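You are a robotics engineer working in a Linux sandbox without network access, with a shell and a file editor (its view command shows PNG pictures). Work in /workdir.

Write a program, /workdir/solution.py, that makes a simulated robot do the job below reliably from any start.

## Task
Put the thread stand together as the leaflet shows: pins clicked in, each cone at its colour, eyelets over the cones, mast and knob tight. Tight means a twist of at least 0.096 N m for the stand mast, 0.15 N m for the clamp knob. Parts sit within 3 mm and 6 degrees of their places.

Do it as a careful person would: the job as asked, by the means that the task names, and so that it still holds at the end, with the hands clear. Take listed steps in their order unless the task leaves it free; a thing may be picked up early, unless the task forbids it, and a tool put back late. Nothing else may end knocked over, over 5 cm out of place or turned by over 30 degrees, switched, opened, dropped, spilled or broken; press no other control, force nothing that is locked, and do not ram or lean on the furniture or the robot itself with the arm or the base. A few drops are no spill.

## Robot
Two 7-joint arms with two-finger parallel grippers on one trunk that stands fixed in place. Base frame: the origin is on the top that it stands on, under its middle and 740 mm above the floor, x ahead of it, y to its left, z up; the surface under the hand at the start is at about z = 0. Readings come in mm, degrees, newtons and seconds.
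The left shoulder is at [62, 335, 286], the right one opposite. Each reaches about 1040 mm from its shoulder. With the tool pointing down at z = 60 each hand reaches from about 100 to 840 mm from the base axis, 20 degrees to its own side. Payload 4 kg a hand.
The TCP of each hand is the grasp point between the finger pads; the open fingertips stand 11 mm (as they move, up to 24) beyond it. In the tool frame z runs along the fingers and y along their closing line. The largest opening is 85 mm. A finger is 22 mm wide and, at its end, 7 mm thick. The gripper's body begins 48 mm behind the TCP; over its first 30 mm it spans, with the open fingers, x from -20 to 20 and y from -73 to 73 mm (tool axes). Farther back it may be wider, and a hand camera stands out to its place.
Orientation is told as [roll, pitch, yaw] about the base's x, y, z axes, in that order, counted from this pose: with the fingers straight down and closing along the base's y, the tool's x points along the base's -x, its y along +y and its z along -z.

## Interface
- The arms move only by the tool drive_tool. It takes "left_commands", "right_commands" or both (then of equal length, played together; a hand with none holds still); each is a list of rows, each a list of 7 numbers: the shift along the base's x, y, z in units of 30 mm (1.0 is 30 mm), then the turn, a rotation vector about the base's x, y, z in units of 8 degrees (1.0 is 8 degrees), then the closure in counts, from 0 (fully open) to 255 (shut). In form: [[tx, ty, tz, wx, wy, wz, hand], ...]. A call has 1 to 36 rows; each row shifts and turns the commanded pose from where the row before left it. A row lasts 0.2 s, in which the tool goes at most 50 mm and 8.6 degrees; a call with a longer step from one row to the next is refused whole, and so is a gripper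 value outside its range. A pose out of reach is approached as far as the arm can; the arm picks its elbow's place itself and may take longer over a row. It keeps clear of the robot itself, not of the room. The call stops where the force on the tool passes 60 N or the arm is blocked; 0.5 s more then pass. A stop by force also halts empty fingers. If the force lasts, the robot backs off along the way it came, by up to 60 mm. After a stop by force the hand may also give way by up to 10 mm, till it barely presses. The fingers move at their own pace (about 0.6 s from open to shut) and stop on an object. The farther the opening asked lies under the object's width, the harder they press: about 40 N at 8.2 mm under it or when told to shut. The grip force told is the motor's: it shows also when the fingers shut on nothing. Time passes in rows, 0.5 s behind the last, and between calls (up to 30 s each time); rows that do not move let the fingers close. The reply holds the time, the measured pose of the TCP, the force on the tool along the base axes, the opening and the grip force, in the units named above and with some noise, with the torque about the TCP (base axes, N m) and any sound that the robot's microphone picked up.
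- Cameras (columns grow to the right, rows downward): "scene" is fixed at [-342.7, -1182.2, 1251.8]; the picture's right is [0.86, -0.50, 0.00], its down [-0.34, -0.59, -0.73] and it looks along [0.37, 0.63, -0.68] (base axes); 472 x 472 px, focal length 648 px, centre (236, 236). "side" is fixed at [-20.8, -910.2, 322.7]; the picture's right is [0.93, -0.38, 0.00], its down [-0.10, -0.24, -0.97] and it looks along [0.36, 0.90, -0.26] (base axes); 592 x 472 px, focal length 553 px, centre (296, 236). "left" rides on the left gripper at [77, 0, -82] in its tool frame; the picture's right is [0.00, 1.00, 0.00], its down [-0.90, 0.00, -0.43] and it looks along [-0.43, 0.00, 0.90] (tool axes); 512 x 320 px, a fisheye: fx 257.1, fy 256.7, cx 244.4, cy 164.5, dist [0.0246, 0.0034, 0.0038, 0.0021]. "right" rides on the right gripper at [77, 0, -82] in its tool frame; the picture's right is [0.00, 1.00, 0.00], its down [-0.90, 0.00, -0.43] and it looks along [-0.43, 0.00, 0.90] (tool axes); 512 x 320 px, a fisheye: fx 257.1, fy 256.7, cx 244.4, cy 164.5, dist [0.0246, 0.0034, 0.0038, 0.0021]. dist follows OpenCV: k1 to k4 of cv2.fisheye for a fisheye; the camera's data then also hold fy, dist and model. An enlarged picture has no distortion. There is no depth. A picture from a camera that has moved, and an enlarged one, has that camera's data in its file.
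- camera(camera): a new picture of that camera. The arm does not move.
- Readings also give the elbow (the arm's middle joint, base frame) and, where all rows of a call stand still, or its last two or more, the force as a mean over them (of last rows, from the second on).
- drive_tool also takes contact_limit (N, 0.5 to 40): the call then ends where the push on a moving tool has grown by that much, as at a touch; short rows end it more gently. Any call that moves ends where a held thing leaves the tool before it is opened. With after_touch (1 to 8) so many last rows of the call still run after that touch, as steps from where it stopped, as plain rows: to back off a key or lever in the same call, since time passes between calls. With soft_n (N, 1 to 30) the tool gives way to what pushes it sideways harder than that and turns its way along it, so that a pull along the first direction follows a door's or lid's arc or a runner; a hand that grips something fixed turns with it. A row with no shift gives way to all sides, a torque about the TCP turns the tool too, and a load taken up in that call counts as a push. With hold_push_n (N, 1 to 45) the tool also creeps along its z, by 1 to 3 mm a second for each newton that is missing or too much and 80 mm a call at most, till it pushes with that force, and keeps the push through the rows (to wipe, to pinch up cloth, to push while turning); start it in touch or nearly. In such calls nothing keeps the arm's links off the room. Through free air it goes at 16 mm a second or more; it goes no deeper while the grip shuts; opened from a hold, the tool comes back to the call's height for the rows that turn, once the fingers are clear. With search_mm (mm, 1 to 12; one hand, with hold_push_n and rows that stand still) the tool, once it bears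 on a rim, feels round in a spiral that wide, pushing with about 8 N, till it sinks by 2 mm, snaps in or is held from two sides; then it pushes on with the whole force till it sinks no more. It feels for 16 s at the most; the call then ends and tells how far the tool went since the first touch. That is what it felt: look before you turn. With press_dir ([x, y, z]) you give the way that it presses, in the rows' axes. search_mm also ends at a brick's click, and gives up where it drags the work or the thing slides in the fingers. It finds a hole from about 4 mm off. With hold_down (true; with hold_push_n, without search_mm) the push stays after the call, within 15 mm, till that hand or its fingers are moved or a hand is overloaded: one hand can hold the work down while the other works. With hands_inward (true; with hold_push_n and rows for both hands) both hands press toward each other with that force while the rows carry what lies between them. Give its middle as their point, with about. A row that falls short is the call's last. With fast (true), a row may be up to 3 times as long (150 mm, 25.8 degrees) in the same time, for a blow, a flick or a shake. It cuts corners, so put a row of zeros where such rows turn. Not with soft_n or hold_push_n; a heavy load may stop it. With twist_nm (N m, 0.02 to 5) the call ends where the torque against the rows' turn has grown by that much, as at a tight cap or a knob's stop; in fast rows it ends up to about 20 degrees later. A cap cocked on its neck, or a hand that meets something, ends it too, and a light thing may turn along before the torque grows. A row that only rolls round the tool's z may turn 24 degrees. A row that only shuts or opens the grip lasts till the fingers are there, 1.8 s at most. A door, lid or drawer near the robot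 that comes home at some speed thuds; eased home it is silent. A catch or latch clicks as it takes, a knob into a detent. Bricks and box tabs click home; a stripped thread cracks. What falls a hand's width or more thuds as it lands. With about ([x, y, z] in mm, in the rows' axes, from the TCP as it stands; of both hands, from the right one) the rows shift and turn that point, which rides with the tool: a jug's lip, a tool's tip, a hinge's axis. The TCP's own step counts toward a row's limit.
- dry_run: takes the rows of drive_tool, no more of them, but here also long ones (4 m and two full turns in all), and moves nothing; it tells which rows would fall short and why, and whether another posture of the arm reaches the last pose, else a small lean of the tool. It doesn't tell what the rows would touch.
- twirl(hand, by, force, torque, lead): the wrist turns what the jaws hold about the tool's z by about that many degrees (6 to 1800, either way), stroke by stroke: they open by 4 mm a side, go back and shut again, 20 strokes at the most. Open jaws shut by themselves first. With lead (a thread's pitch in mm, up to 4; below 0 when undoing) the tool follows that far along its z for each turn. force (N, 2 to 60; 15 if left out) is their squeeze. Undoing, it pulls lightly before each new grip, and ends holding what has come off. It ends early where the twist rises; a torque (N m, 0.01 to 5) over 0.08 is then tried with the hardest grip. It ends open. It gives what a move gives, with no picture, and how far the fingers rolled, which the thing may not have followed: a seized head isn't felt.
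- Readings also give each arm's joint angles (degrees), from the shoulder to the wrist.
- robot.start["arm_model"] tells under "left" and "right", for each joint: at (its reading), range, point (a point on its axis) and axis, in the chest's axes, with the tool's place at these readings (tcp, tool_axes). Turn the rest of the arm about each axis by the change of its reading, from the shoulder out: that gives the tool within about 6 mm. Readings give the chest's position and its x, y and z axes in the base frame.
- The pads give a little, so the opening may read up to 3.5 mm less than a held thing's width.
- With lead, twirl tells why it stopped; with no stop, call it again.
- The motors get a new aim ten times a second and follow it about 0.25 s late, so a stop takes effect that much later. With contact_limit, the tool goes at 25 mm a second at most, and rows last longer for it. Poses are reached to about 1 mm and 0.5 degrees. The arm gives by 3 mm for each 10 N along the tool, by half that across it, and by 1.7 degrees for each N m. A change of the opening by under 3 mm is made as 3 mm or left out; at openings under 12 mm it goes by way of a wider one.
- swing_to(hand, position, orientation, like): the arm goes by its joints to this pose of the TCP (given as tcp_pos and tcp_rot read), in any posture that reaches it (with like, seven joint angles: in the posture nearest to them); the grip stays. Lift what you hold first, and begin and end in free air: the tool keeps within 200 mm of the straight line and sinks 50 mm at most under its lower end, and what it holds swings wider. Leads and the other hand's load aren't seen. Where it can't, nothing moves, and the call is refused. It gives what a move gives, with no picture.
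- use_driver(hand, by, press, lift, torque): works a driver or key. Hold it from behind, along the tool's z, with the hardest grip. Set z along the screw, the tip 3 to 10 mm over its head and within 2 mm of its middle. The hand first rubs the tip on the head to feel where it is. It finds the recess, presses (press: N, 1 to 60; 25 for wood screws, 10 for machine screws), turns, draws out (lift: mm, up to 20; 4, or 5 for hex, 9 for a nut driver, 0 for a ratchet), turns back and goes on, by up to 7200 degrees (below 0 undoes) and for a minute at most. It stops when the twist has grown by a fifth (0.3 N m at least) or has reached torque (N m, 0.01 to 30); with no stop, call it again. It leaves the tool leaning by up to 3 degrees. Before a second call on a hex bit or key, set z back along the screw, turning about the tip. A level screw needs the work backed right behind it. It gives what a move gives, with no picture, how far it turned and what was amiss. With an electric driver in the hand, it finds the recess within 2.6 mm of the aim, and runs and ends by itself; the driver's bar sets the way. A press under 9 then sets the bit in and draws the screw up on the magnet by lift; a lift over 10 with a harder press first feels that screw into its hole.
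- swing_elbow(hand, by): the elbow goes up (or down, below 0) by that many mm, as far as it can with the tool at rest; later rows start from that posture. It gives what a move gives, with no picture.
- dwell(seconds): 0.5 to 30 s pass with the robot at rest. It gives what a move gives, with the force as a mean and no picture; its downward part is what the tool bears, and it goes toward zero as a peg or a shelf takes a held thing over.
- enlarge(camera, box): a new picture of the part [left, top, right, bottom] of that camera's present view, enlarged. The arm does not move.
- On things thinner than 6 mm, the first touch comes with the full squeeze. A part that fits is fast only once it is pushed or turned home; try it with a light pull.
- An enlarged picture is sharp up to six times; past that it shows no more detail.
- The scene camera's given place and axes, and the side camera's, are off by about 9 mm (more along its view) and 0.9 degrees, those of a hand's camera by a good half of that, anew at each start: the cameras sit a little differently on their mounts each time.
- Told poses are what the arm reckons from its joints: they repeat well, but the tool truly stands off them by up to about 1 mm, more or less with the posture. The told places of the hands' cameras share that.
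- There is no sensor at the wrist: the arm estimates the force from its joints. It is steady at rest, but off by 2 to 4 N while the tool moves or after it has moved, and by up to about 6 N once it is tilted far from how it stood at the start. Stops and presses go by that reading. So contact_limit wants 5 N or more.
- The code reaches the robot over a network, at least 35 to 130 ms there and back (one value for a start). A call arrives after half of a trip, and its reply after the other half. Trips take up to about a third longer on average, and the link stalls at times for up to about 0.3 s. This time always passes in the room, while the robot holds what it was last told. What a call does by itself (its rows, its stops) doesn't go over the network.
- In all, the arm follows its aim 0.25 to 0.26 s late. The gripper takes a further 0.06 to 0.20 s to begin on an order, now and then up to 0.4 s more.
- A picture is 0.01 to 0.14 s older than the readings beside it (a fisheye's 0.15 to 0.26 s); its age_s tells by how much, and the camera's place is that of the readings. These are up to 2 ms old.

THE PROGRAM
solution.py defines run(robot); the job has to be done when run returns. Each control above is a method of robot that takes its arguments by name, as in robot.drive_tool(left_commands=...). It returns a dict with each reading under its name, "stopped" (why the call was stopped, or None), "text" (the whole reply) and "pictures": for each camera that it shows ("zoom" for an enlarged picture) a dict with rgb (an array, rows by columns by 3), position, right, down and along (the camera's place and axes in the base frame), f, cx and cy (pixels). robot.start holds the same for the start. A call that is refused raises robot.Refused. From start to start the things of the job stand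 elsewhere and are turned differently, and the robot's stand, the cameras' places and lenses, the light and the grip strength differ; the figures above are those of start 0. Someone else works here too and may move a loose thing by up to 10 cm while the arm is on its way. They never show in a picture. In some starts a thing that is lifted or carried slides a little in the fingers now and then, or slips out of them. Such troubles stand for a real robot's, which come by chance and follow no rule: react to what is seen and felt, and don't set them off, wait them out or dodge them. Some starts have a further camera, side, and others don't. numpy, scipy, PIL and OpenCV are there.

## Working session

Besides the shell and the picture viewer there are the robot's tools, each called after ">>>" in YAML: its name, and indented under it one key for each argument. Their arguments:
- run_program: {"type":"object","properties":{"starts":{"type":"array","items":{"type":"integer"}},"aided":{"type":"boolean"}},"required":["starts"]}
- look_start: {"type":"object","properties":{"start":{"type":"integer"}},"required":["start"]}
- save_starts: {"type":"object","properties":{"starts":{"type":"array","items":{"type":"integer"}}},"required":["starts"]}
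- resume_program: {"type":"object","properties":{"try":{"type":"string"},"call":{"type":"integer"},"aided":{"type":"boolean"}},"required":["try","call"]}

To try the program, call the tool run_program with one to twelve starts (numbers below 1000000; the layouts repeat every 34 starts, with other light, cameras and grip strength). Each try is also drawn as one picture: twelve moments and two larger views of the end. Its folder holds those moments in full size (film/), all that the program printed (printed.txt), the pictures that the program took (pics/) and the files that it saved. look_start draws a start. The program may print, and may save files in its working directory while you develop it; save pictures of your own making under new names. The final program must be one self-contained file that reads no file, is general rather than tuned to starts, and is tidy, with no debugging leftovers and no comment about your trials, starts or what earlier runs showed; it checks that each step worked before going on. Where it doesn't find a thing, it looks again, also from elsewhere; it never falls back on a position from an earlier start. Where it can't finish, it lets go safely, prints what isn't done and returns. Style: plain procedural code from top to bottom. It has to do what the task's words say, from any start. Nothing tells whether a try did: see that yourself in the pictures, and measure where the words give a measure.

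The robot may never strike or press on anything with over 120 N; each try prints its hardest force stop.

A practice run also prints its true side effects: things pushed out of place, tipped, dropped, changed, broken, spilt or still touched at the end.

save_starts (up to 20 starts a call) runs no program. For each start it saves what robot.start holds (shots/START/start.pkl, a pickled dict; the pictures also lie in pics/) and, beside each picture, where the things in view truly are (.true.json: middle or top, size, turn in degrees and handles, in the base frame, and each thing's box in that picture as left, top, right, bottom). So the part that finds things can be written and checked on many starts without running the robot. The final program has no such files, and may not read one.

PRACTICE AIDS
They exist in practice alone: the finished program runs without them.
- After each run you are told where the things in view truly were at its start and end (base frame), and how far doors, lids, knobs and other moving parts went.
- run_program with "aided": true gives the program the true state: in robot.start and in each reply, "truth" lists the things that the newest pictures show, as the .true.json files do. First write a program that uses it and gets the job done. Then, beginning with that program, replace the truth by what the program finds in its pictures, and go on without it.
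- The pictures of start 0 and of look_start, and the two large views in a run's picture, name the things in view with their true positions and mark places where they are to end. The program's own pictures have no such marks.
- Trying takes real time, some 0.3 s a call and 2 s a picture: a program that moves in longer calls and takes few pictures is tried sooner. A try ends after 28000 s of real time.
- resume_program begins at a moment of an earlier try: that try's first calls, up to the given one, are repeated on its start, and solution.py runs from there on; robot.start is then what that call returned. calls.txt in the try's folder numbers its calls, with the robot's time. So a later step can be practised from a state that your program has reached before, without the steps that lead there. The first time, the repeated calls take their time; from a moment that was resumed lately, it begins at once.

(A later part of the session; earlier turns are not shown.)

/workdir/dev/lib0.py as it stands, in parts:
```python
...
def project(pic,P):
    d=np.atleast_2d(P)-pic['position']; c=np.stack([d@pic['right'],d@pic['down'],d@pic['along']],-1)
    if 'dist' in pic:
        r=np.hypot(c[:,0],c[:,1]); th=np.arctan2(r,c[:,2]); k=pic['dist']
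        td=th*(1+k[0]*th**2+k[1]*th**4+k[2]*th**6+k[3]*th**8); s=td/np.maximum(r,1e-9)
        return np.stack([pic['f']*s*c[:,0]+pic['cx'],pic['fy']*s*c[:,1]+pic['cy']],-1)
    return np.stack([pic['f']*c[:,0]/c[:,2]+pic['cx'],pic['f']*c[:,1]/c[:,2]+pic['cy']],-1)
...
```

```bash
cd /workdir; d=$(ls -d runs/* | tail -1); ls -la $d; cut -c1-260 $d/log.txt
```

```text
total 57908
drwxr-xr-x 4 agent agent     4096 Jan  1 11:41 .
drwxr-xr-x 6 agent agent     4096 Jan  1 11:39 ..
-rw-r--r-- 1 agent agent 58051263 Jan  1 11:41 cal.pkl
-rw-r--r-- 1 agent agent     1984 Jan  1  1970 calls.txt
drwxr-xr-x 2 agent agent     4096 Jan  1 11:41 film
-rw-r--r-- 1 agent agent  1212076 Jan  1  1970 film.png
-rw-r--r-- 1 agent agent     3888 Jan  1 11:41 log.txt
drwxr-xr-x 2 agent agent     4096 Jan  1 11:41 pics
-rw-r--r-- 1 agent agent        0 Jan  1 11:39 printed.txt
-rw-r--r-- 1 agent agent     6776 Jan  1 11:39 solution.py
park t 9.4 [300.4, 450.0, 380.0] [-0.1, -0.1, -180.0] F [0.7, -1.5, -0.1] M [0.2, 0.12, -0.01] op 85.2 0.2 q [-24, -6, 2, 98, 0, 87, 26]  
sw t 17.3 [334.7, 80.3, 379.9] [-0.2, 0.0, -124.0] F [-1.1, 1.3, 1.1] M [0.1, -0.14, 0.02] op 85.2 0.0 q [55, 25, -1, 60, 0, 94, 0]  
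ik [ 56.  27.   0.  79.  -0.  73. -56.]
 t 20.0 [335.5, 79.9, 260.0] [0.1, -0.1, 180.0] F [-1.3, -0.3, 1.4] M [0.2, -0.06, 0.05] op 85.2 0.1 q [61, 27, 9, 79, -4, 73, -52]  
  fk err [-0.5 -0.  -0.3] pose err [ 0.5 -0.1  0. ]
ik [ 56.  34.   0.  91.  -0.  54. -56.]
 t 22.4 [334.9, 79.8, 140.0] [0.1, -0.1, 180.0] F [-1.1, -0.4, 1.2] M [0.12, -0.08, -0.1] op 85.2 0.1 q [60, 34, 7, 91, -5, 54, -51]  
  fk err [0.1 0.2 0.3] pose err [-0.1 -0.2  0. ]
ik [  56.   30.    0.   86.   -0.   64. -146.]
 t 26.3 [334.6, 80.0, 199.8] [0.1, 0.1, 90.1] F [-0.7, 1.1, -0.3] M [0.05, 0.08, -0.12] op 85.2 0.0 q [76, 32, 33, 87, -18, 66, -129]  
  fk err [-0.2 -0.2  0.1] pose err [-0.4  0.  -0.2]
ik [56. 30.  0. 86. -0. 64. 34.]
 t 33.1 [334.6, 79.8, 200.1] [0.1, -0.1, -90.3] F [-0.6, -0.1, 0.8] M [0.19, 0.0, -0.05] op 85.2 0.0 q [48, 30, -11, 85, 6, 63, 27]  
  fk err [-0.3  0.9  0.7] pose err [-0.4 -0.2  0.1]
ik [ 56.  30.   0.  86.  -0.  64. 124.]
 t 37.0 [334.6, 80.0, 199.9] [0.0, -0.1, -0.1] F [-1.6, 0.0, 1.0] M [0.14, -0.13, -0.01] op 85.2 0.0 q [35, 34, -33, 85, 20, 66, 106]  
  fk err [-0.3 -0.   0.1] pose err [-0.4  0.  -0.1]
ik [ 43.  46.   0.  62. -13.  87. -40.]
 t 43.2 [396.6, 80.2, 188.3] [0.0, -19.8, -179.8] F [-0.9, 1.8, 0.3] M [-0.03, -0.09, 0.19] op 85.2 0.0 q [46, 46, 7, 62, -18, 87, -37]  
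  fk err [-0.1  0.1  0. ] pose err [ 0.   0.2 -0.8]
ik [ 70.  25.   0.  99.  18.  52. -80.]
 t 45.7 [288.9, 80.0, 194.0] [0.0, 14.8, 179.9] F [0.5, 0.7, -0.2] M [0.1, 0.09, -0.14] op 85.2 0.1 q [85, 25, 21, 99, 5, 50, -69]  
  fk err [-0.3 -0.2  0. ] pose err [0.5 0.  0.1]
park t 54.4 [299.7, -449.9, 379.9] [-0.1, 0.1, 179.9] F [0.6, 1.4, 0.3] M [0.0, 0.17, 0.01] op 85.2 0.1 q [-23, -6, 3, 99, 0, 87, 26]  
sw t 58.1 [334.7, 79.8, 379.7] [0.2, -0.1, 138.1] F [0.4, -0.7, 0.2] M [0.09, 0.18, -0.06] op 85.2 0.2 q [38, 8, -4, 84, 0, 87, 0]  
ik [ 42.  12.   0. 102.  -0.  66. -42.]
 t 60.5 [335.5, 80.2, 260.1] [-0.2, -0.1, 179.9] F [-0.4, 0.2, -0.1] M [0.0, -0.02, -0.09] op 85.2 0.0 q [44, 11, 2, 102, 0, 66, -41]  
  fk err [-0.   0.1  0.3] pose err [0.5 0.2 0.1]
ik [ 42.  22.   0. 115.  -0.  44. -42.]
 t 62.9 [335.0, 79.5, 140.6] [-0.1, 0.1, 179.8] F [-0.3, -0.9, 0.0] M [0.16, 0.05, -0.12] op 85.2 0.1 q [43, 21, 2, 114, 0, 43, -41]  
  fk err [0.2 0.1 0.2] pose err [ 0.  -0.5  0.6]
ik [ 42.  16.   0. 109.  -0.  55.  48.]
 t 66.8 [335.1, 80.1, 200.1] [-0.1, 0.2, 90.5] F [0.5, -1.5, 0.1] M [0.13, 0.13, -0.16] op 85.2 0.0 q [26, 17, -19, 109, 6, 54, 40]  
  fk err [ 0.1  0.3 -0. ] pose err [0.1 0.1 0.1]
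ik [  42.   16.    0.  109.   -0.   55. -132.]
 t 73.7 [335.2, 80.7, 199.5] [-0.2, -0.1, -89.9] F [-0.5, -0.7, -0.3] M [0.09, -0.06, -0.12] op 85.2 0.0 q [53, 15, 14, 109, -4, 55, -126]  
  fk err [0.2 0.1 0.1] pose err [ 0.2  0.7 -0.5]
ik [ 42.  16.   0. 109.  -0.  55. 138.]
 t 82.5 [335.1, 80.8, 199.6] [0.2, 0.0, -0.1] F [-0.2, -1.6, -0.2] M [0.34, 0.01, -0.08] op 85.2 0.0 q [11, 20, -39, 108, 15, 56, 121]  
  fk err [ 0.2  0.5 -0.1] pose err [ 0.1  0.8 -0.4]
ik [ 29.  34.   0.  86. -10.  78. -26.]
 t 86.5 [370.9, 80.8, 192.7] [-9.8, -12.1, -101.0] F [0.2, -1.0, -1.7] M [0.11, 0.27, -0.07] op 85.2 0.1 q [-2, 90, -130, 100, 70, 117, 175]  ['left hand out of reach, approached as far as the arm can: row 14 (row 14: joint 6, 7 at its end (1 is at the shoulde
  fk err [-0.3  0.2 -0.1] pose err [-25.7   0.8   3.6]
ik [ 59.   8.   0. 124.  19.  42. -73.]
 t 95.9 [287.6, 79.4, 194.4] [0.1, 15.0, 179.6] F [-1.7, -1.4, 0.7] M [0.08, -0.1, -0.08] op 85.2 0.1 q [20, 11, -44, 123, 30, 45, -84]  
  fk err [-0.2 -0.3  0.1] pose err [-0.8 -0.6  0.5]
```

```bash
cd /workdir; cat > dev/cal1.py <<'E'
import pickle,sys,numpy as np,cv2
from scipy.optimize import least_squares
from scipy.ndimage import map_coordinates
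from scipy.spatial.transform import Rotation as Rot
exec(open('dev/lib0.py').read())
L=pickle.load(open('runs/006_start2/cal.pkl','rb'))
def fix(pic,d):
    R=np.stack([pic['right'],pic['down'],pic['along']],1); R2=R@Rot.from_rotvec(d[3:6],degrees=True).as_matrix()
    return dict(pic,position=pic['position']+R@d[:3],right=R2[:,0],down=R2[:,1],along=R2[:,2])
def holeedge(pic,P):
    g=cv2.GaussianBlur(pic['rgb'].astype(np.float32).mean(2),(0,0),0.8)
    uv=project(pic,P)[0]; s=pic['f']/((P-pic['position'])@pic['along'])
    bg=cv2.medianBlur(pic['rgb'][...,1],int(s*20)|1).astype(float)
    n,lab,st,c=cv2.connectedComponentsWithStats((g<0.72*bg).astype(np.uint8))
    ok=[i for i in range(1,n) if 25<st[i,4]/s/s<90 and np.linalg.norm(c[i]-uv)<16*s]
    if not ok: return None
    c=c[min(ok,key=lambda i:np.linalg.norm(c[i]-uv))]
    a=np.linspace(0,2*np.pi,48,endpoint=False); r=np.arange(2.8*s,6.5*s,0.25); d=np.stack([np.cos(a),np.sin(a)],1)
    pts=c+d[:,None]*r[None,:,None]; v=map_coordinates(g,[pts[...,1],pts[...,0]],order=3)
    k=np.gradient(v,axis=1).argmax(1); return c+d*r[k][:,None]
obs={'left':[],'right':[]}
for n,e in enumerate(L):
    if e['tag'] not in('hole','base'): continue
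    for i,y in enumerate((-108,-36,36,108)):
        P=np.array([321,80+y,20.]); uv=project(e['pic'],P)[0]
        if not(30<uv[0]<480 and 30<uv[1]<480): continue
        pts=holeedge(e['pic'],P)
        if pts is not None: obs[e['h']].append((n,i,pts))
def back(pic,uv,z):
    d=pic['along']+np.outer((uv[:,0]-pic['cx'])/pic['f'],pic['right'])+np.outer((uv[:,1]-pic['cy'])/pic['f'],pic['down'])
    return pic['position']+d*((z-pic['position'][2])/d[:,2])[:,None]
for h in obs:
    def res(x,detail=False):
        out=[]
        for n,i,pts in obs[h]:
            Q=back(fix(L[n]['pic'],x),pts,x[6])[:,:2]-x[7+2*i:9+2*i]
            if detail:
                A=np.c_[2*Q,np.ones(len(Q))]; s=np.linalg.lstsq(A,(Q**2).sum(1),rcond=None)[0]
                print(h,n,L[n]['tag'],i,L[n]['pose'][0].round(),s[:2].round(2),round(np.sqrt(s[2]+s[0]**2+s[1]**2),2),round(np.std(np.linalg.norm(Q-s[:2],axis=1)),2))
            out.append(np.linalg.norm(Q,axis=1)-x[15])
        return np.concatenate(out)
    x0=np.r_[np.zeros(6),20,[v for y in (-108,-36,36,108) for v in (321,80+y)],4.4]
    s=least_squares(res,x0,loss='soft_l1',f_scale=0.3); print(h,s.x.round(2),np.std(s.fun))
    if h=='right': res(s.x,True)
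    np.save(f'tmp/cal2_{h}.npy',s.x)
E
python3 dev/cal1.py
```

```text
left [-1.0400e+00  5.2000e-01 -2.0650e+01  5.9000e-01 -2.4000e-01  1.0300e+00
  1.8730e+01  3.1987e+02 -3.8290e+01  3.2106e+02  4.1760e+01  3.2229e+02
  1.2179e+02  3.2352e+02  2.0192e+02  4.5000e+00] 0.20963048565458067
right [-2.5000e-01  9.8000e-01 -3.8200e+00 -4.2000e-01 -3.0000e-02 -1.7000e-01
  1.9220e+01  3.2066e+02 -3.8660e+01  3.2067e+02  4.1060e+01  3.2073e+02
  1.2088e+02  3.2078e+02  2.0083e+02  4.4100e+00] 0.22695803804572393
right 1 base 0 [336.  80. 260.] [ 0.05 -0.01] 4.28 0.05
right 1 base 1 [336.  80. 260.] [0.07 0.11] 4.32 0.06
right 1 base 2 [336.  80. 260.] [0.05 0.13] 4.41 0.07
right 1 base 3 [336.  80. 260.] [-0.05  0.09] 4.3 0.06
right 2 hole 0 [336.  80. 260.] [-0.1  -0.13] 4.52 0.06
right 3 hole 1 [336.  80. 260.] [-0.15 -0.04] 4.54 0.05
right 4 hole 2 [336.  80. 260.] [-0.19  0.02] 4.57 0.04
right 5 hole 3 [336.  80. 260.] [-0.2   0.03] 4.51 0.06
right 7 base 0 [335.  80. 140.] [0.09 0.24] 4.16 0.07
right 7 base 1 [335.  80. 140.] [0.03 0.12] 4.19 0.08
right 7 base 2 [335.  80. 140.] [-0.02  0.07] 4.19 0.08
right 7 base 3 [335.  80. 140.] [-0.07 -0.09] 4.15 0.07
right 8 hole 0 [335.  80. 140.] [-0.16 -0.1 ] 4.52 0.08
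right 9 hole 1 [335.  80. 140.] [-0.26 -0.14] 4.55 0.09
right 10 hole 2 [335.  80. 140.] [-0.2  -0.02] 4.51 0.09
right 11 hole 3 [335.  80. 140.] [-0.25 -0.14] 4.46 0.1
right 13 base 0 [335.  80. 200.] [0.13 0.04] 4.61 0.09
right 13 base 1 [335.  80. 200.] [ 0.14 -0.09] 4.46 0.07
right 13 base 2 [335.  80. 200.] [ 0.11 -0.1 ] 4.3 0.08
right 13 base 3 [335.  80. 200.] [ 0.14 -0.15] 4.1 0.07
right 14 hole 1 [335.  80. 200.] [-0.09  0.11] 4.56 0.12
right 15 hole 2 [335.  80. 200.] [0.03 0.24] 4.5 0.04
right 16 hole 3 [335.  80. 200.] [0.05 0.19] 4.47 0.05
right 18 base 0 [335.  80. 200.] [-0.17  0.1 ] 4.1 0.08
right 18 base 1 [335.  80. 200.] [-0.1  -0.03] 4.24 0.06
right 18 base 2 [335.  80. 200.] [-0.05 -0.01] 4.5 0.06
right 19 hole 0 [335.  80. 200.] [ 0.09 -0.13] 4.48 0.07
right 20 hole 1 [335.  80. 200.] [ 0.07 -0.21] 4.51 0.08
right 21 hole 2 [335.  80. 200.] [ 0.13 -0.27] 4.51 0.21
right 23 base 0 [335.  80. 200.] [-0.26 -0.09] 4.27 0.06
right 23 base 1 [335.  80. 200.] [-0.17 -0.06] 4.36 0.06
right 23 base 2 [335.  80. 200.] [-0.13 -0.03] 4.38 0.08
right 23 base 3 [335.  80. 200.] [0.01 0.01] 4.3 0.07
right 24 hole 0 [335.  80. 200.] [-0.14  0.08] 4.46 0.06
right 25 hole 1 [335.  80. 200.] [0.01 0.15] 4.5 0.06
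right 26 hole 2 [335.  80. 200.] [-0.01  0.08] 4.54 0.05
right 27 hole 3 [335.  80. 200.] [0.08 0.13] 4.49 0.04
right 29 base 0 [397.  80. 188.] [0.22 0.14] 4.09 0.11
right 29 base 1 [397.  80. 188.] [0.2  0.06] 4.15 0.06
right 29 base 2 [397.  80. 188.] [0.18 0.02] 4.14 0.06
right 29 base 3 [397.  80. 188.] [ 0.08 -0.17] 4.12 0.11
right 30 hole 0 [397.  80. 188.] [0.12 0.05] 4.44 0.12
right 31 hole 1 [397.  80. 188.] [ 0.   -0.13] 4.51 0.08
right 32 hole 2 [397.  80. 188.] [-0.03 -0.17] 4.48 0.07
right 33 hole 3 [397.  80. 188.] [-0.07 -0.38] 4.45 0.09
right 35 base 0 [289.  80. 194.] [0.19 0.14] 4.31 0.08
right 35 base 1 [289.  80. 194.] [0.28 0.26] 4.53 0.08
right 35 base 2 [289.  80. 194.] [0.31 0.07] 4.56 0.1
right 35 base 3 [289.  80. 194.] [0.28 0.15] 4.32 0.09
right 36 hole 0 [289.  80. 194.] [-0.05 -0.15] 4.51 0.08
right 37 hole 1 [289.  80. 194.] [-0.    0.03] 4.71 0.16
right 38 hole 2 [289.  80. 194.] [-0.03 -0.09] 4.72 0.12
right 39 hole 3 [289.  80. 194.] [ 0.02 -0.04] 4.51 0.06
```

```bash
cd /workdir; sed -i "s/if h=='right': res/if h=='left': res/" dev/cal1.py; python3 dev/cal1.py | grep -v hole | cut -c1-90 | head -32
```

```text
left [-1.0400e+00  5.2000e-01 -2.0650e+01  5.9000e-01 -2.4000e-01  1.0300e+00
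  1.8730e+01  3.1987e+02 -3.8290e+01  3.2106e+02  4.1760e+01  3.2229e+02
  1.2179e+02  3.2352e+02  2.0192e+02  4.5000e+00] 0.20963048565458067
left 41 base 0 [336.  80. 260.] [-0.   -0.02] 4.45 0.08
left 41 base 1 [336.  80. 260.] [0.11 0.02] 4.51 0.07
left 41 base 2 [336.  80. 260.] [0.07 0.11] 4.46 0.09
left 41 base 3 [336.  80. 260.] [0.07 0.11] 4.42 0.07
left 47 base 0 [335.  80. 141.] [0.19 0.01] 4.36 0.09
left 47 base 1 [335.  80. 141.] [0.15 0.03] 4.41 0.09
left 47 base 2 [335.  80. 141.] [0.18 0.12] 4.35 0.1
left 47 base 3 [335.  80. 141.] [0.17 0.23] 4.35 0.1
left 53 base 0 [335.  80. 200.] [0.16 0.23] 4.68 0.06
left 53 base 1 [335.  80. 200.] [0.12 0.13] 4.54 0.07
left 53 base 2 [335.  80. 200.] [0.15 0.15] 4.36 0.08
left 53 base 3 [335.  80. 200.] [0.15 0.01] 4.35 0.08
left 58 base 0 [335.  81. 200.] [-0.27  0.38] 4.37 0.09
left 58 base 1 [335.  81. 200.] [-0.2   0.28] 4.41 0.08
left 58 base 2 [335.  81. 200.] [-0.26  0.23] 4.52 0.08
left 58 base 3 [335.  81. 200.] [-0.14  0.08] 4.75 0.08
left 63 base 0 [335.  81. 200.] [-0.13 -0.19] 4.43 0.07
left 63 base 1 [335.  81. 200.] [-0.15 -0.13] 4.44 0.07
left 63 base 2 [335.  81. 200.] [-0.14 -0.11] 4.48 0.06
left 63 base 3 [335.  81. 200.] [-0.15 -0.25] 4.39 0.07
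left 69 base 0 [371.  81. 193.] [-0.25  0.32] 4.22 0.13
left 69 base 1 [371.  81. 193.] [-0.12  0.13] 4.39 0.09
left 69 base 2 [371.  81. 193.] [-0.    0.04] 4.46 0.08
left 69 base 3 [371.  81. 193.] [ 0.13 -0.2 ] 4.55 0.08
left 74 base 0 [288.  79. 194.] [ 0.09 -0.  ] 4.46 0.07
left 74 base 1 [288.  79. 194.] [ 0.13 -0.13] 4.62 0.1
left 74 base 2 [288.  79. 194.] [ 0.15 -0.23] 4.7 0.11
left 74 base 3 [288.  79. 194.] [0.04 0.09] 4.45 0.07
right [-2.5000e-01  9.8000e-01 -3.8200e+00 -4.2000e-01 -3.0000e-02 -1.7000e-01
```

```bash
cd /workdir; mkdir -p src
cat > src/10_motion.py <<'E'
def unit(v):
    return v / np.linalg.norm(v, axis=-1, keepdims=True)


def wrap(angle):
    return (angle + 180.0) % 360.0 - 180.0


def heading(v):
    return math.degrees(math.atan2(v[1], v[0]))


def turn(vector):
    """Rotation matrix of a rotation vector given in degrees."""
    return cv2.Rodrigues(np.radians(np.asarray(vector, float)))[0]


def tool_axes(yaw, pitch=0.0, roll=0.0):
    return turn([0, 0, yaw]) @ turn([0, pitch, 0]) @ turn([roll, 0, 0]) @ DOWN


def tool_angles(axes):
    return Rotation.from_matrix(axes @ DOWN).as_euler("xyz", degrees=True)[::-1]


def call(job, control, **arguments):
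    reply = getattr(job["robot"], control)(**arguments)
    if "left_tcp_pos" in reply:
        job["now"] = reply
    return reply


def tool_pose(job, hand):
    roll, pitch, yaw = job["now"][hand + "_tcp_rot"]
    return np.array(job["now"][hand + "_tcp_pos"], float), tool_axes(yaw, pitch, roll)


def drive(job, hand, poses, still=0, step=40.0, **options):
    """Lead the tool through the poses in straight pieces, then stand for some rows."""
    place, axes = tool_pose(job, hand)
    rows = []
    for next_place, next_axes in poses:
        shift = next_place - place
        twist = Rotation.from_matrix(next_axes @ axes.T).as_rotvec(degrees=True)
        count = max(1, math.ceil(max(np.linalg.norm(shift) / step, np.linalg.norm(twist) / 8.0)))
        rows += [[*(shift / 30.0 / count).tolist(), *(twist / 8.0 / count).tolist(), job["closure"][hand]]] * count
        place, axes = next_place, next_axes
    rows += [[0.0] * 6 + [job["closure"][hand]]] * still
    for first in range(0, len(rows), 36):
        reply = call(job, "drive_tool", **{hand + "_commands": rows[first:first + 36]}, **options)
        if reply["stopped"]:
            break
    return reply


def set_opening(job, hand, width):
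    job["closure"][hand] = float(np.interp(width, [0.0, 25.2, 85.2], [255.0, 180.0, 0.0]))
    return drive(job, hand, [], still=3)


def polar(job, hand, place, axes):
    """A tool pose as seen from the arm's column: bearing, radius, height, wrist twist, pitch, roll."""
    away = place - job["shoulder"][hand]
    yaw, pitch, roll = tool_angles(axes)
    return np.array([heading(away), math.hypot(*away[:2]), place[2], wrap(yaw - heading(away) - 180.0), pitch, roll])


def from_polar(job, hand, bearing, radius, height, twist, pitch, roll):
    x, y = job["shoulder"][hand][:2] + radius * turn([0, 0, bearing])[:2, 0]
    return np.array([x, y, height]), tool_axes(bearing + 180.0 + twist, pitch, roll)


def arc(job, hand, start, end):
    """Poses round the arm's column from one pose to another, never through the wrist's end stop."""
    a, b = polar(job, hand, *start), polar(job, hand, *end)
    span = np.abs(b - a)
    count = math.ceil(max(np.linalg.norm([span[0] * max(a[1], b[1]) / 57.3, span[1], span[2]]) / 38.0,
                          (abs(b[0] + b[3] - a[0] - a[3]) + span[4] + span[5]) / 7.8, 1.0))
    return [from_polar(job, hand, *(a + (b - a) * k / count)) for k in range(1, count + 1)]
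E
cat > src/00_head.py <<'E'
import math

import cv2
import numpy as np
from scipy.optimize import least_squares
from scipy.spatial.transform import Rotation

HANDS = ("left", "right")
DOWN = np.diag([-1.0, 1.0, -1.0])
UP = np.array([0.0, 0.0, 1.0])


E
cat > src/20_camera.py <<'E'


def camera_of(picture, mount):
    """The picture's camera, corrected by how it truly sits on its mount."""
    axes = np.stack([picture["right"], picture["down"], picture["along"]], axis=1)
    return {"place": picture["position"] + axes @ mount[:3], "axes": axes @ turn(mount[3:]),
            "focus": np.array([picture["f"], picture.get("fy", picture["f"])]),
            "centre": np.array([picture["cx"], picture["cy"]]) - 0.5, "dist": picture.get("dist")}


def project(camera, points):
    seen = (points - camera["place"]) @ camera["axes"]
    if camera["dist"] is None:
        scale = 1.0 / np.maximum(seen[..., 2], 1e-6)
    else:
        aside = np.maximum(np.hypot(seen[..., 0], seen[..., 1]), 1e-9)
        angle = np.minimum(np.arctan2(aside, seen[..., 2]), 1.6)
        scale = angle * np.polyval([*camera["dist"][::-1], 1.0], angle ** 2) / aside
    return seen[..., :2] * scale[..., None] * camera["focus"] + camera["centre"]


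def hand_camera(job, hand):
    """The hand's camera where it is now, without taking a picture."""
    start = job["robot"].start
    roll, pitch, yaw = start[hand + "_tcp_rot"]
    place, axes = tool_pose(job, hand)
    moved = axes @ tool_axes(yaw, pitch, roll).T
    camera = camera_of(start["pictures"][hand], job["mount"][hand])
    return dict(camera, place=place + moved @ (camera["place"] - start[hand + "_tcp_pos"]), axes=moved @ camera["axes"])


def take_picture(job, hand, points=None, margin=0.0):
    """A picture from the hand: its whole view, or enlarged to show the points with a margin in mm."""
    if points is None:
        picture = call(job, "camera", camera=hand)["pictures"][hand]
    else:
        camera = hand_camera(job, hand)
        points = np.atleast_2d(points)
        pixels = project(camera, points)
        reach = margin * camera["focus"][0] / np.linalg.norm(points - camera["place"], axis=1)[:, None]
        low = np.clip((pixels - reach).min(axis=0), [30, 0], [420, 280])
        high = np.clip((pixels + reach).max(axis=0), low + 40, [460, 320])
        picture = call(job, "enlarge", camera=hand, box=[int(v) for v in (*low, *high)])["pictures"]["zoom"]
    return dict(picture, hand=hand, tool=tool_pose(job, hand), opening=job["now"][hand + "_opening"])
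E
cat > dev/harness0.py <<'E'


import sys,pickle,time
A=np.array
def mkjob(robot):
    sys.stdout=open('log.txt','w',buffering=1)
    st=robot.start
    return dict(robot=robot,now=st,closure={h:0.0 for h in HANDS},mount={h:np.zeros(6) for h in HANDS},
        shoulder={h:A([*st['arm_model'][h]['point'][0][:2],st['arm_model'][h]['point'][1][2]])+st['chest position'] for h in HANDS})
def show(job,h,tag=''):
    r=job['now']; extra=[l for l in r['text'].split('\n') if not l.startswith(('left_','right_','chest','t:','left joints','right joints'))]
    print(tag,'t',r['t'],r[h+'_tcp_pos'],r[h+'_tcp_rot'],'F',r[h+'_force'],'Mz',r[h+'_moment'][2],'op',r[h+'_opening'],r[h+'_gripper_force'],'q',[int(x) for x in r[h+'_joint angles']],r['stopped'] or '',extra or '')
def go(job,h,p,R,still=2):
    return drive(job,h,arc(job,h,tool_pose(job,h),(A(p,float),R)),still=still)
def tr(job,name): return [t for t in job['robot'].start['truth'] if t['name']==name]
def untwist(job):
    for h in HANDS:
        p,R=tool_pose(job,h); drive(job,h,[(A([p[0],p[1],430.]),R)])
    for h in HANDS:
        p,R=tool_pose(job,h); q7=job['now'][h+'_joint angles'][6]; sg=np.sign(job['robot'].start['arm_model'][h]['axis'][6][2])
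        drive(job,h,[(p,turn([0,0,-sg*q7*k/4])@R) for k in (1,2,3)]); show(job,h,'untw')
        try: call(job,'swing_elbow',hand=h,by=300); show(job,h,'elb')
        except job['robot'].Refused as e: print('refused',e)
        go(job,h,*from_polar(job,h,0,300,480,0,0,0)); show(job,h,'park')
E
cat > dev/e4.py <<'E'
def run(robot):
    job=mkjob(robot); untwist(job); D=[]
    def keep(tag,*a): 
        p=take_picture(job,h,*a); p['tag']=tag; D.append(p)
    b=A(tr(job,'stand base')[0]['centre'])+[0,0,2]
    def view(P,dist,yaw,pit):
        R=tool_axes(yaw,pit); go(job,h,A(P)-R[:,2]*dist,R); show(job,h)
    for h in ('right','left'):
        y0=180+(50 if h=='right' else -40)
        for dy,yaw,dist,pit in ((0,180,260,0),(-80,y0-80,150,0),(80,y0+80,150,0),(80,y0-80,180,0),(-80,y0+80,180,0),(0,y0,170,22),(0,y0,170,-20),(0,180,100,0)):
            view(b+[-14,dy,0],dist,yaw,pit); keep('base',b+A([[-14,dy-60,0],[-14,dy+60,0]]),45)
        keep('stud',b+[44,0,8],25)
        view(b,260,180,0); keep('whole',b+A([[0,-165,0],[0,165,0]]),70)
        if h=='right':
            for tag,P,m,vs in (('bar',[470,108,5],140,((230,180,0),(200,120,0))),('hub',[485,108,5],50,((150,180,0),(170,120,10))),
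                   ('rack',[495,-200,40],170,((330,180,0),(330,300,0),(330,120,0))),
                   ('pin',[495,-155,90],40,((190,180,0),(190,100,0),(170,300,-15))),
                   ('mast',[495,-305,190],45,((130,180,0),(120,100,-25),(120,300,-25))),
                   ('pad',[354,-183,5],40,((250,180,0),(110,180,0),(110,120,-25))),('knob',[374,-400,10],60,((150,180,0),(120,260,0),(120,120,-25)))):
                for v in vs:
                    if v==vs[0]: go(job,h,tool_pose(job,h)[0]*[1,1,0]+[0,0,340],tool_pose(job,h)[1]); view(P,340-P[2],v[1],0)
                    view(P,*v); keep(tag,A(P,float),m)
        else:
            for tag,P,m,vs in (('cone',[366,535,54],65,((200,220,0),(170,220,-25),(170,120,-30))),('insert',[280,294,22],32,((220,180,0),(220,100,0))),('insert',[204,188,22],32,((120,130,-20),(120,130,-40)))):
                for v in vs:
                    if v==vs[0]: go(job,h,tool_pose(job,h)[0]*[1,1,0]+[0,0,300],tool_pose(job,h)[1]); view(P,300-P[2],v[1],0)
                    view(P,*v); keep(tag,A(P,float),m)
        go(job,h,tool_pose(job,h)[0]*[1,1,0]+[0,0,430],tool_pose(job,h)[1])
        s=1 if h=='left' else -1
        for x,y in ((330,330),(560,330),(560,60),(300,60)):
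            q=polar(job,h,A([x,s*y,430.]),np.eye(3)@DOWN); go(job,h,*from_polar(job,h,q[0],q[1],430,0,15,0)); show(job,h,'survey'); keep('survey')
        go(job,h,*from_polar(job,h,0,300,480,0,0,0))
    p,R=tool_pose(job,h)
    for d in (0,0,0.2,0.2,0.2,-0.2,-0.2,0.5,-0.5,1,-1):
        call(job,'drive_tool',left_commands=[[d/30,0,0,0,0,0,0]]+[[0]*7]*2); print(d,job['now']['left_tcp_pos'])
    pickle.dump(D,open('geo.pkl','wb'))
E
cat src/00_head.py src/10_motion.py src/20_camera.py dev/harness0.py dev/e4.py > solution.py; rm runs/006_start2/pics/*
```

```text
(no output)
```

>>> run_program:
  starts: [2]
  aided: true

```text
start 2: the program ran to its end; ended at 254 s after 149 calls; force stops 0; side effects: none; picture: runs/007_start2/film.png
truly, at the start (base frame, mm): stand base middle [335.0, 80.0, 17.0], turned -90.0 degrees; felt pad middle [290.0, -293.0, 5.0], turned -124.0 degrees; cone insert middle [204.0, 188.0, 22.0], turned -39.0 degrees; thread cone middle [366.0, 535.0, 54.0], turned 103.0 degrees; felt pad middle [625.0, -297.0, 5.0], turned 156.0 degrees; cone insert middle [154.0, 277.0, 22.0], turned 62.0 degrees; thread cone middle [366.0, 306.0, 54.0], turned 84.0 degrees; felt pad middle [354.0, -183.0, 5.0], turned -168.0 degrees; cone insert middle [196.0, 123.0, 22.0], turned -46.0 degrees; thread cone middle [163.0, 434.0, 54.0], turned -14.0 degrees; felt pad middle [285.0, -439.0, 5.0], turned -68.0 degrees; cone insert middle [280.0, 294.0, 22.0], turned 51.0 degrees; thread cone middle [476.0, 302.0, 54.0], turned 166.0 degrees; guide bar middle [470.0, 108.0, 5.0], turned -87.0 degrees; spool pin middle [495.0, -110.0, 56.0], turned 0.0 degrees; spool pin middle [495.0, -155.0, 56.0], turned 0.0 degrees
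truly, at the end (base frame, mm): stand base middle [335.0, 80.0, 17.0], turned -90.0 degrees; felt pad middle [290.0, -293.0, 5.0], turned -124.0 degrees; cone insert middle [204.0, 188.0, 22.0], turned -39.0 degrees; thread cone middle [366.0, 535.0, 54.0], turned 103.0 degrees; felt pad middle [625.0, -297.0, 5.0], turned 156.0 degrees; cone insert middle [154.0, 277.0, 22.0], turned 62.0 degrees; thread cone middle [366.0, 306.0, 54.0], turned 84.0 degrees; felt pad middle [354.0, -183.0, 5.0], turned -168.0 degrees; cone insert middle [196.0, 123.0, 22.0], turned -46.0 degrees; thread cone middle [163.0, 434.0, 54.0], turned -14.0 degrees; felt pad middle [285.0, -439.0, 5.0], turned -68.0 degrees; cone insert middle [280.0, 294.0, 22.0], turned 51.0 degrees; thread cone middle [476.0, 302.0, 54.0], turned 166.0 degrees; guide bar middle [470.0, 108.0, 5.0], turned -87.0 degrees; spool pin middle [495.0, -110.0, 56.0], turned 0.0 degrees; spool pin middle [495.0, -155.0, 56.0], turned 0.0 degrees
```

```bash
cd /workdir; d=$(ls -d runs/* | tail -1); head -6 $d/log.txt | cut -c1-230; grep -E "reach|stop|short|refus" $d/log.txt | cut -c1-330; grep -o "q \[.*\]" $d/log.txt | awk -F, '{printf "%s", $3}'; tail -11 $d/log.txt | tr '\n' ' '; df -h /workdir | tail -1
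```

```text
untw t 6.5 [429.8, 165.9, 430.5] [0.0, 0.2, 112.1] F [-0.3, 0.6, 0.2] Mz -0.13 op 85.2 0.2 q [13, 13, -13, 69, 3, 97, 41]  
elb t 7.3 [429.9, 165.7, 430.3] [0.1, 0.1, 111.9] F [0.3, 0.2, -0.3] Mz -0.09 op 85.2 0.1 q [14, 13, -13, 68, 3, 98, 41]  ['left hand out of reach, approached as far as the arm can: row 1']
park t 10.1 [359.5, 329.7, 479.9] [0.0, 0.1, 179.9] F [0.0, -1.6, -0.1] Mz -0.13 op 85.2 0.1 q [0, 0, 1, 75, 0, 105, 0]  
untw t 13.6 [441.4, -127.7, 430.5] [-0.1, 0.0, -106.1] F [-0.7, 1.1, 0.3] Mz -0.01 op 85.2 0.1 q [15, 17, -18, 63, 5, 99, 41]  
elb t 14.5 [441.4, -127.9, 429.6] [-0.1, -0.1, -105.9] F [-0.8, 0.7, -0.2] Mz -0.02 op 85.2 0.1 q [15, 17, -18, 63, 5, 99, 41]  ['right hand out of reach, approached as far as the arm can: row 1']
park t 17.5 [359.4, -329.7, 480.0] [0.0, -0.1, 180.0] F [-1.5, 1.8, -0.3] Mz 0.04 op 85.2 0.0 q [-1, 0, -1, 75, 0, 105, 0]  
elb t 7.3 [429.9, 165.7, 430.3] [0.1, 0.1, 111.9] F [0.3, 0.2, -0.3] Mz -0.09 op 85.2 0.1 q [14, 13, -13, 68, 3, 98, 41]  ['left hand out of reach, approached as far as the arm can: row 1']
elb t 14.5 [441.4, -127.9, 429.6] [-0.1, -0.1, -105.9] F [-0.8, 0.7, -0.2] Mz -0.02 op 85.2 0.1 q [15, 17, -18, 63, 5, 99, 41]  ['right hand out of reach, approached as far as the arm can: row 1']
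 -13 -13 1 -18 -18 -1 -18 -10 -48 -9 -55 -22 -9 2 3 4 3 16 6 8 26 16 16 -3 28 14 16 32 -9 15 14 30 -10 0 0 0 5 8 8 -9 22 -4 -6 -14 -22 -19 -41 -3 -29 -1 -5 0 9 10 41 41 35 18 11 12 22 -23 -30 -26 5 8 -2 -110 [360.0, 329.5, 479.4] 0 [360.0, 329.5, 479.5] 0.2 [360.0, 329.5, 479.4] 0.2 [360.0, 329.5, 479.4] 0.2 [360.0, 329.5, 479.4] -0.2 [360.0, 329.5, 479.4] -0.2 [360.0, 329.5, 479.4] 0.5 [360.0, 329.5, 479.4] -0.5 [360.0, 329.5, 479.4] 1 [361.5, 329.7, 479.2] -1 [360.0, 329.6, 479.3] /dev/vda        252G  1.7G   80G   2% /
```

```bash
cd /workdir; cat > dev/d0.py <<'E'
import pickle,sys,glob
for f in sorted(glob.glob('/workdir/src/*.py')): exec(open(f).read())
A=np.array
def mont(ims,cols,cell,out='tmp/m.png',labels=None):
    o=[]
    for i,m in enumerate(ims):
        s=cell/m.shape[1]; m=cv2.resize(m,(cell,int(m.shape[0]*s)),interpolation=cv2.INTER_AREA if s<1 else cv2.INTER_CUBIC)
        m=np.ascontiguousarray(m if m.ndim==3 else np.dstack([m]*3))
        cv2.putText(m,str(labels[i] if labels else i),(3,14),0,0.5,(255,255,0),1); o.append(m)
    while len(o)%cols: o.append(o[-1]*0)
    rows=[]
    for i in range(0,len(o),cols):
        H=max(m.shape[0] for m in o[i:i+cols]); rows.append(np.hstack([np.pad(m,((0,H-m.shape[0]),(0,0),(0,0))) for m in o[i:i+cols]]))
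    cv2.imwrite(out,np.vstack(rows)[...,::-1])
E
python3 - <<'E'
exec(open('dev/d0.py').read())
D=pickle.load(open('runs/007_start2/geo.pkl','rb'))
I=[i for i,p in enumerate(D) if p['tag'] not in('base','survey','stud','whole')]
mont([D[i]['rgb'] for i in I],7,270,labels=[f"{i} {D[i]['tag']}" for i in I])
E
```

```text
(no output)
```

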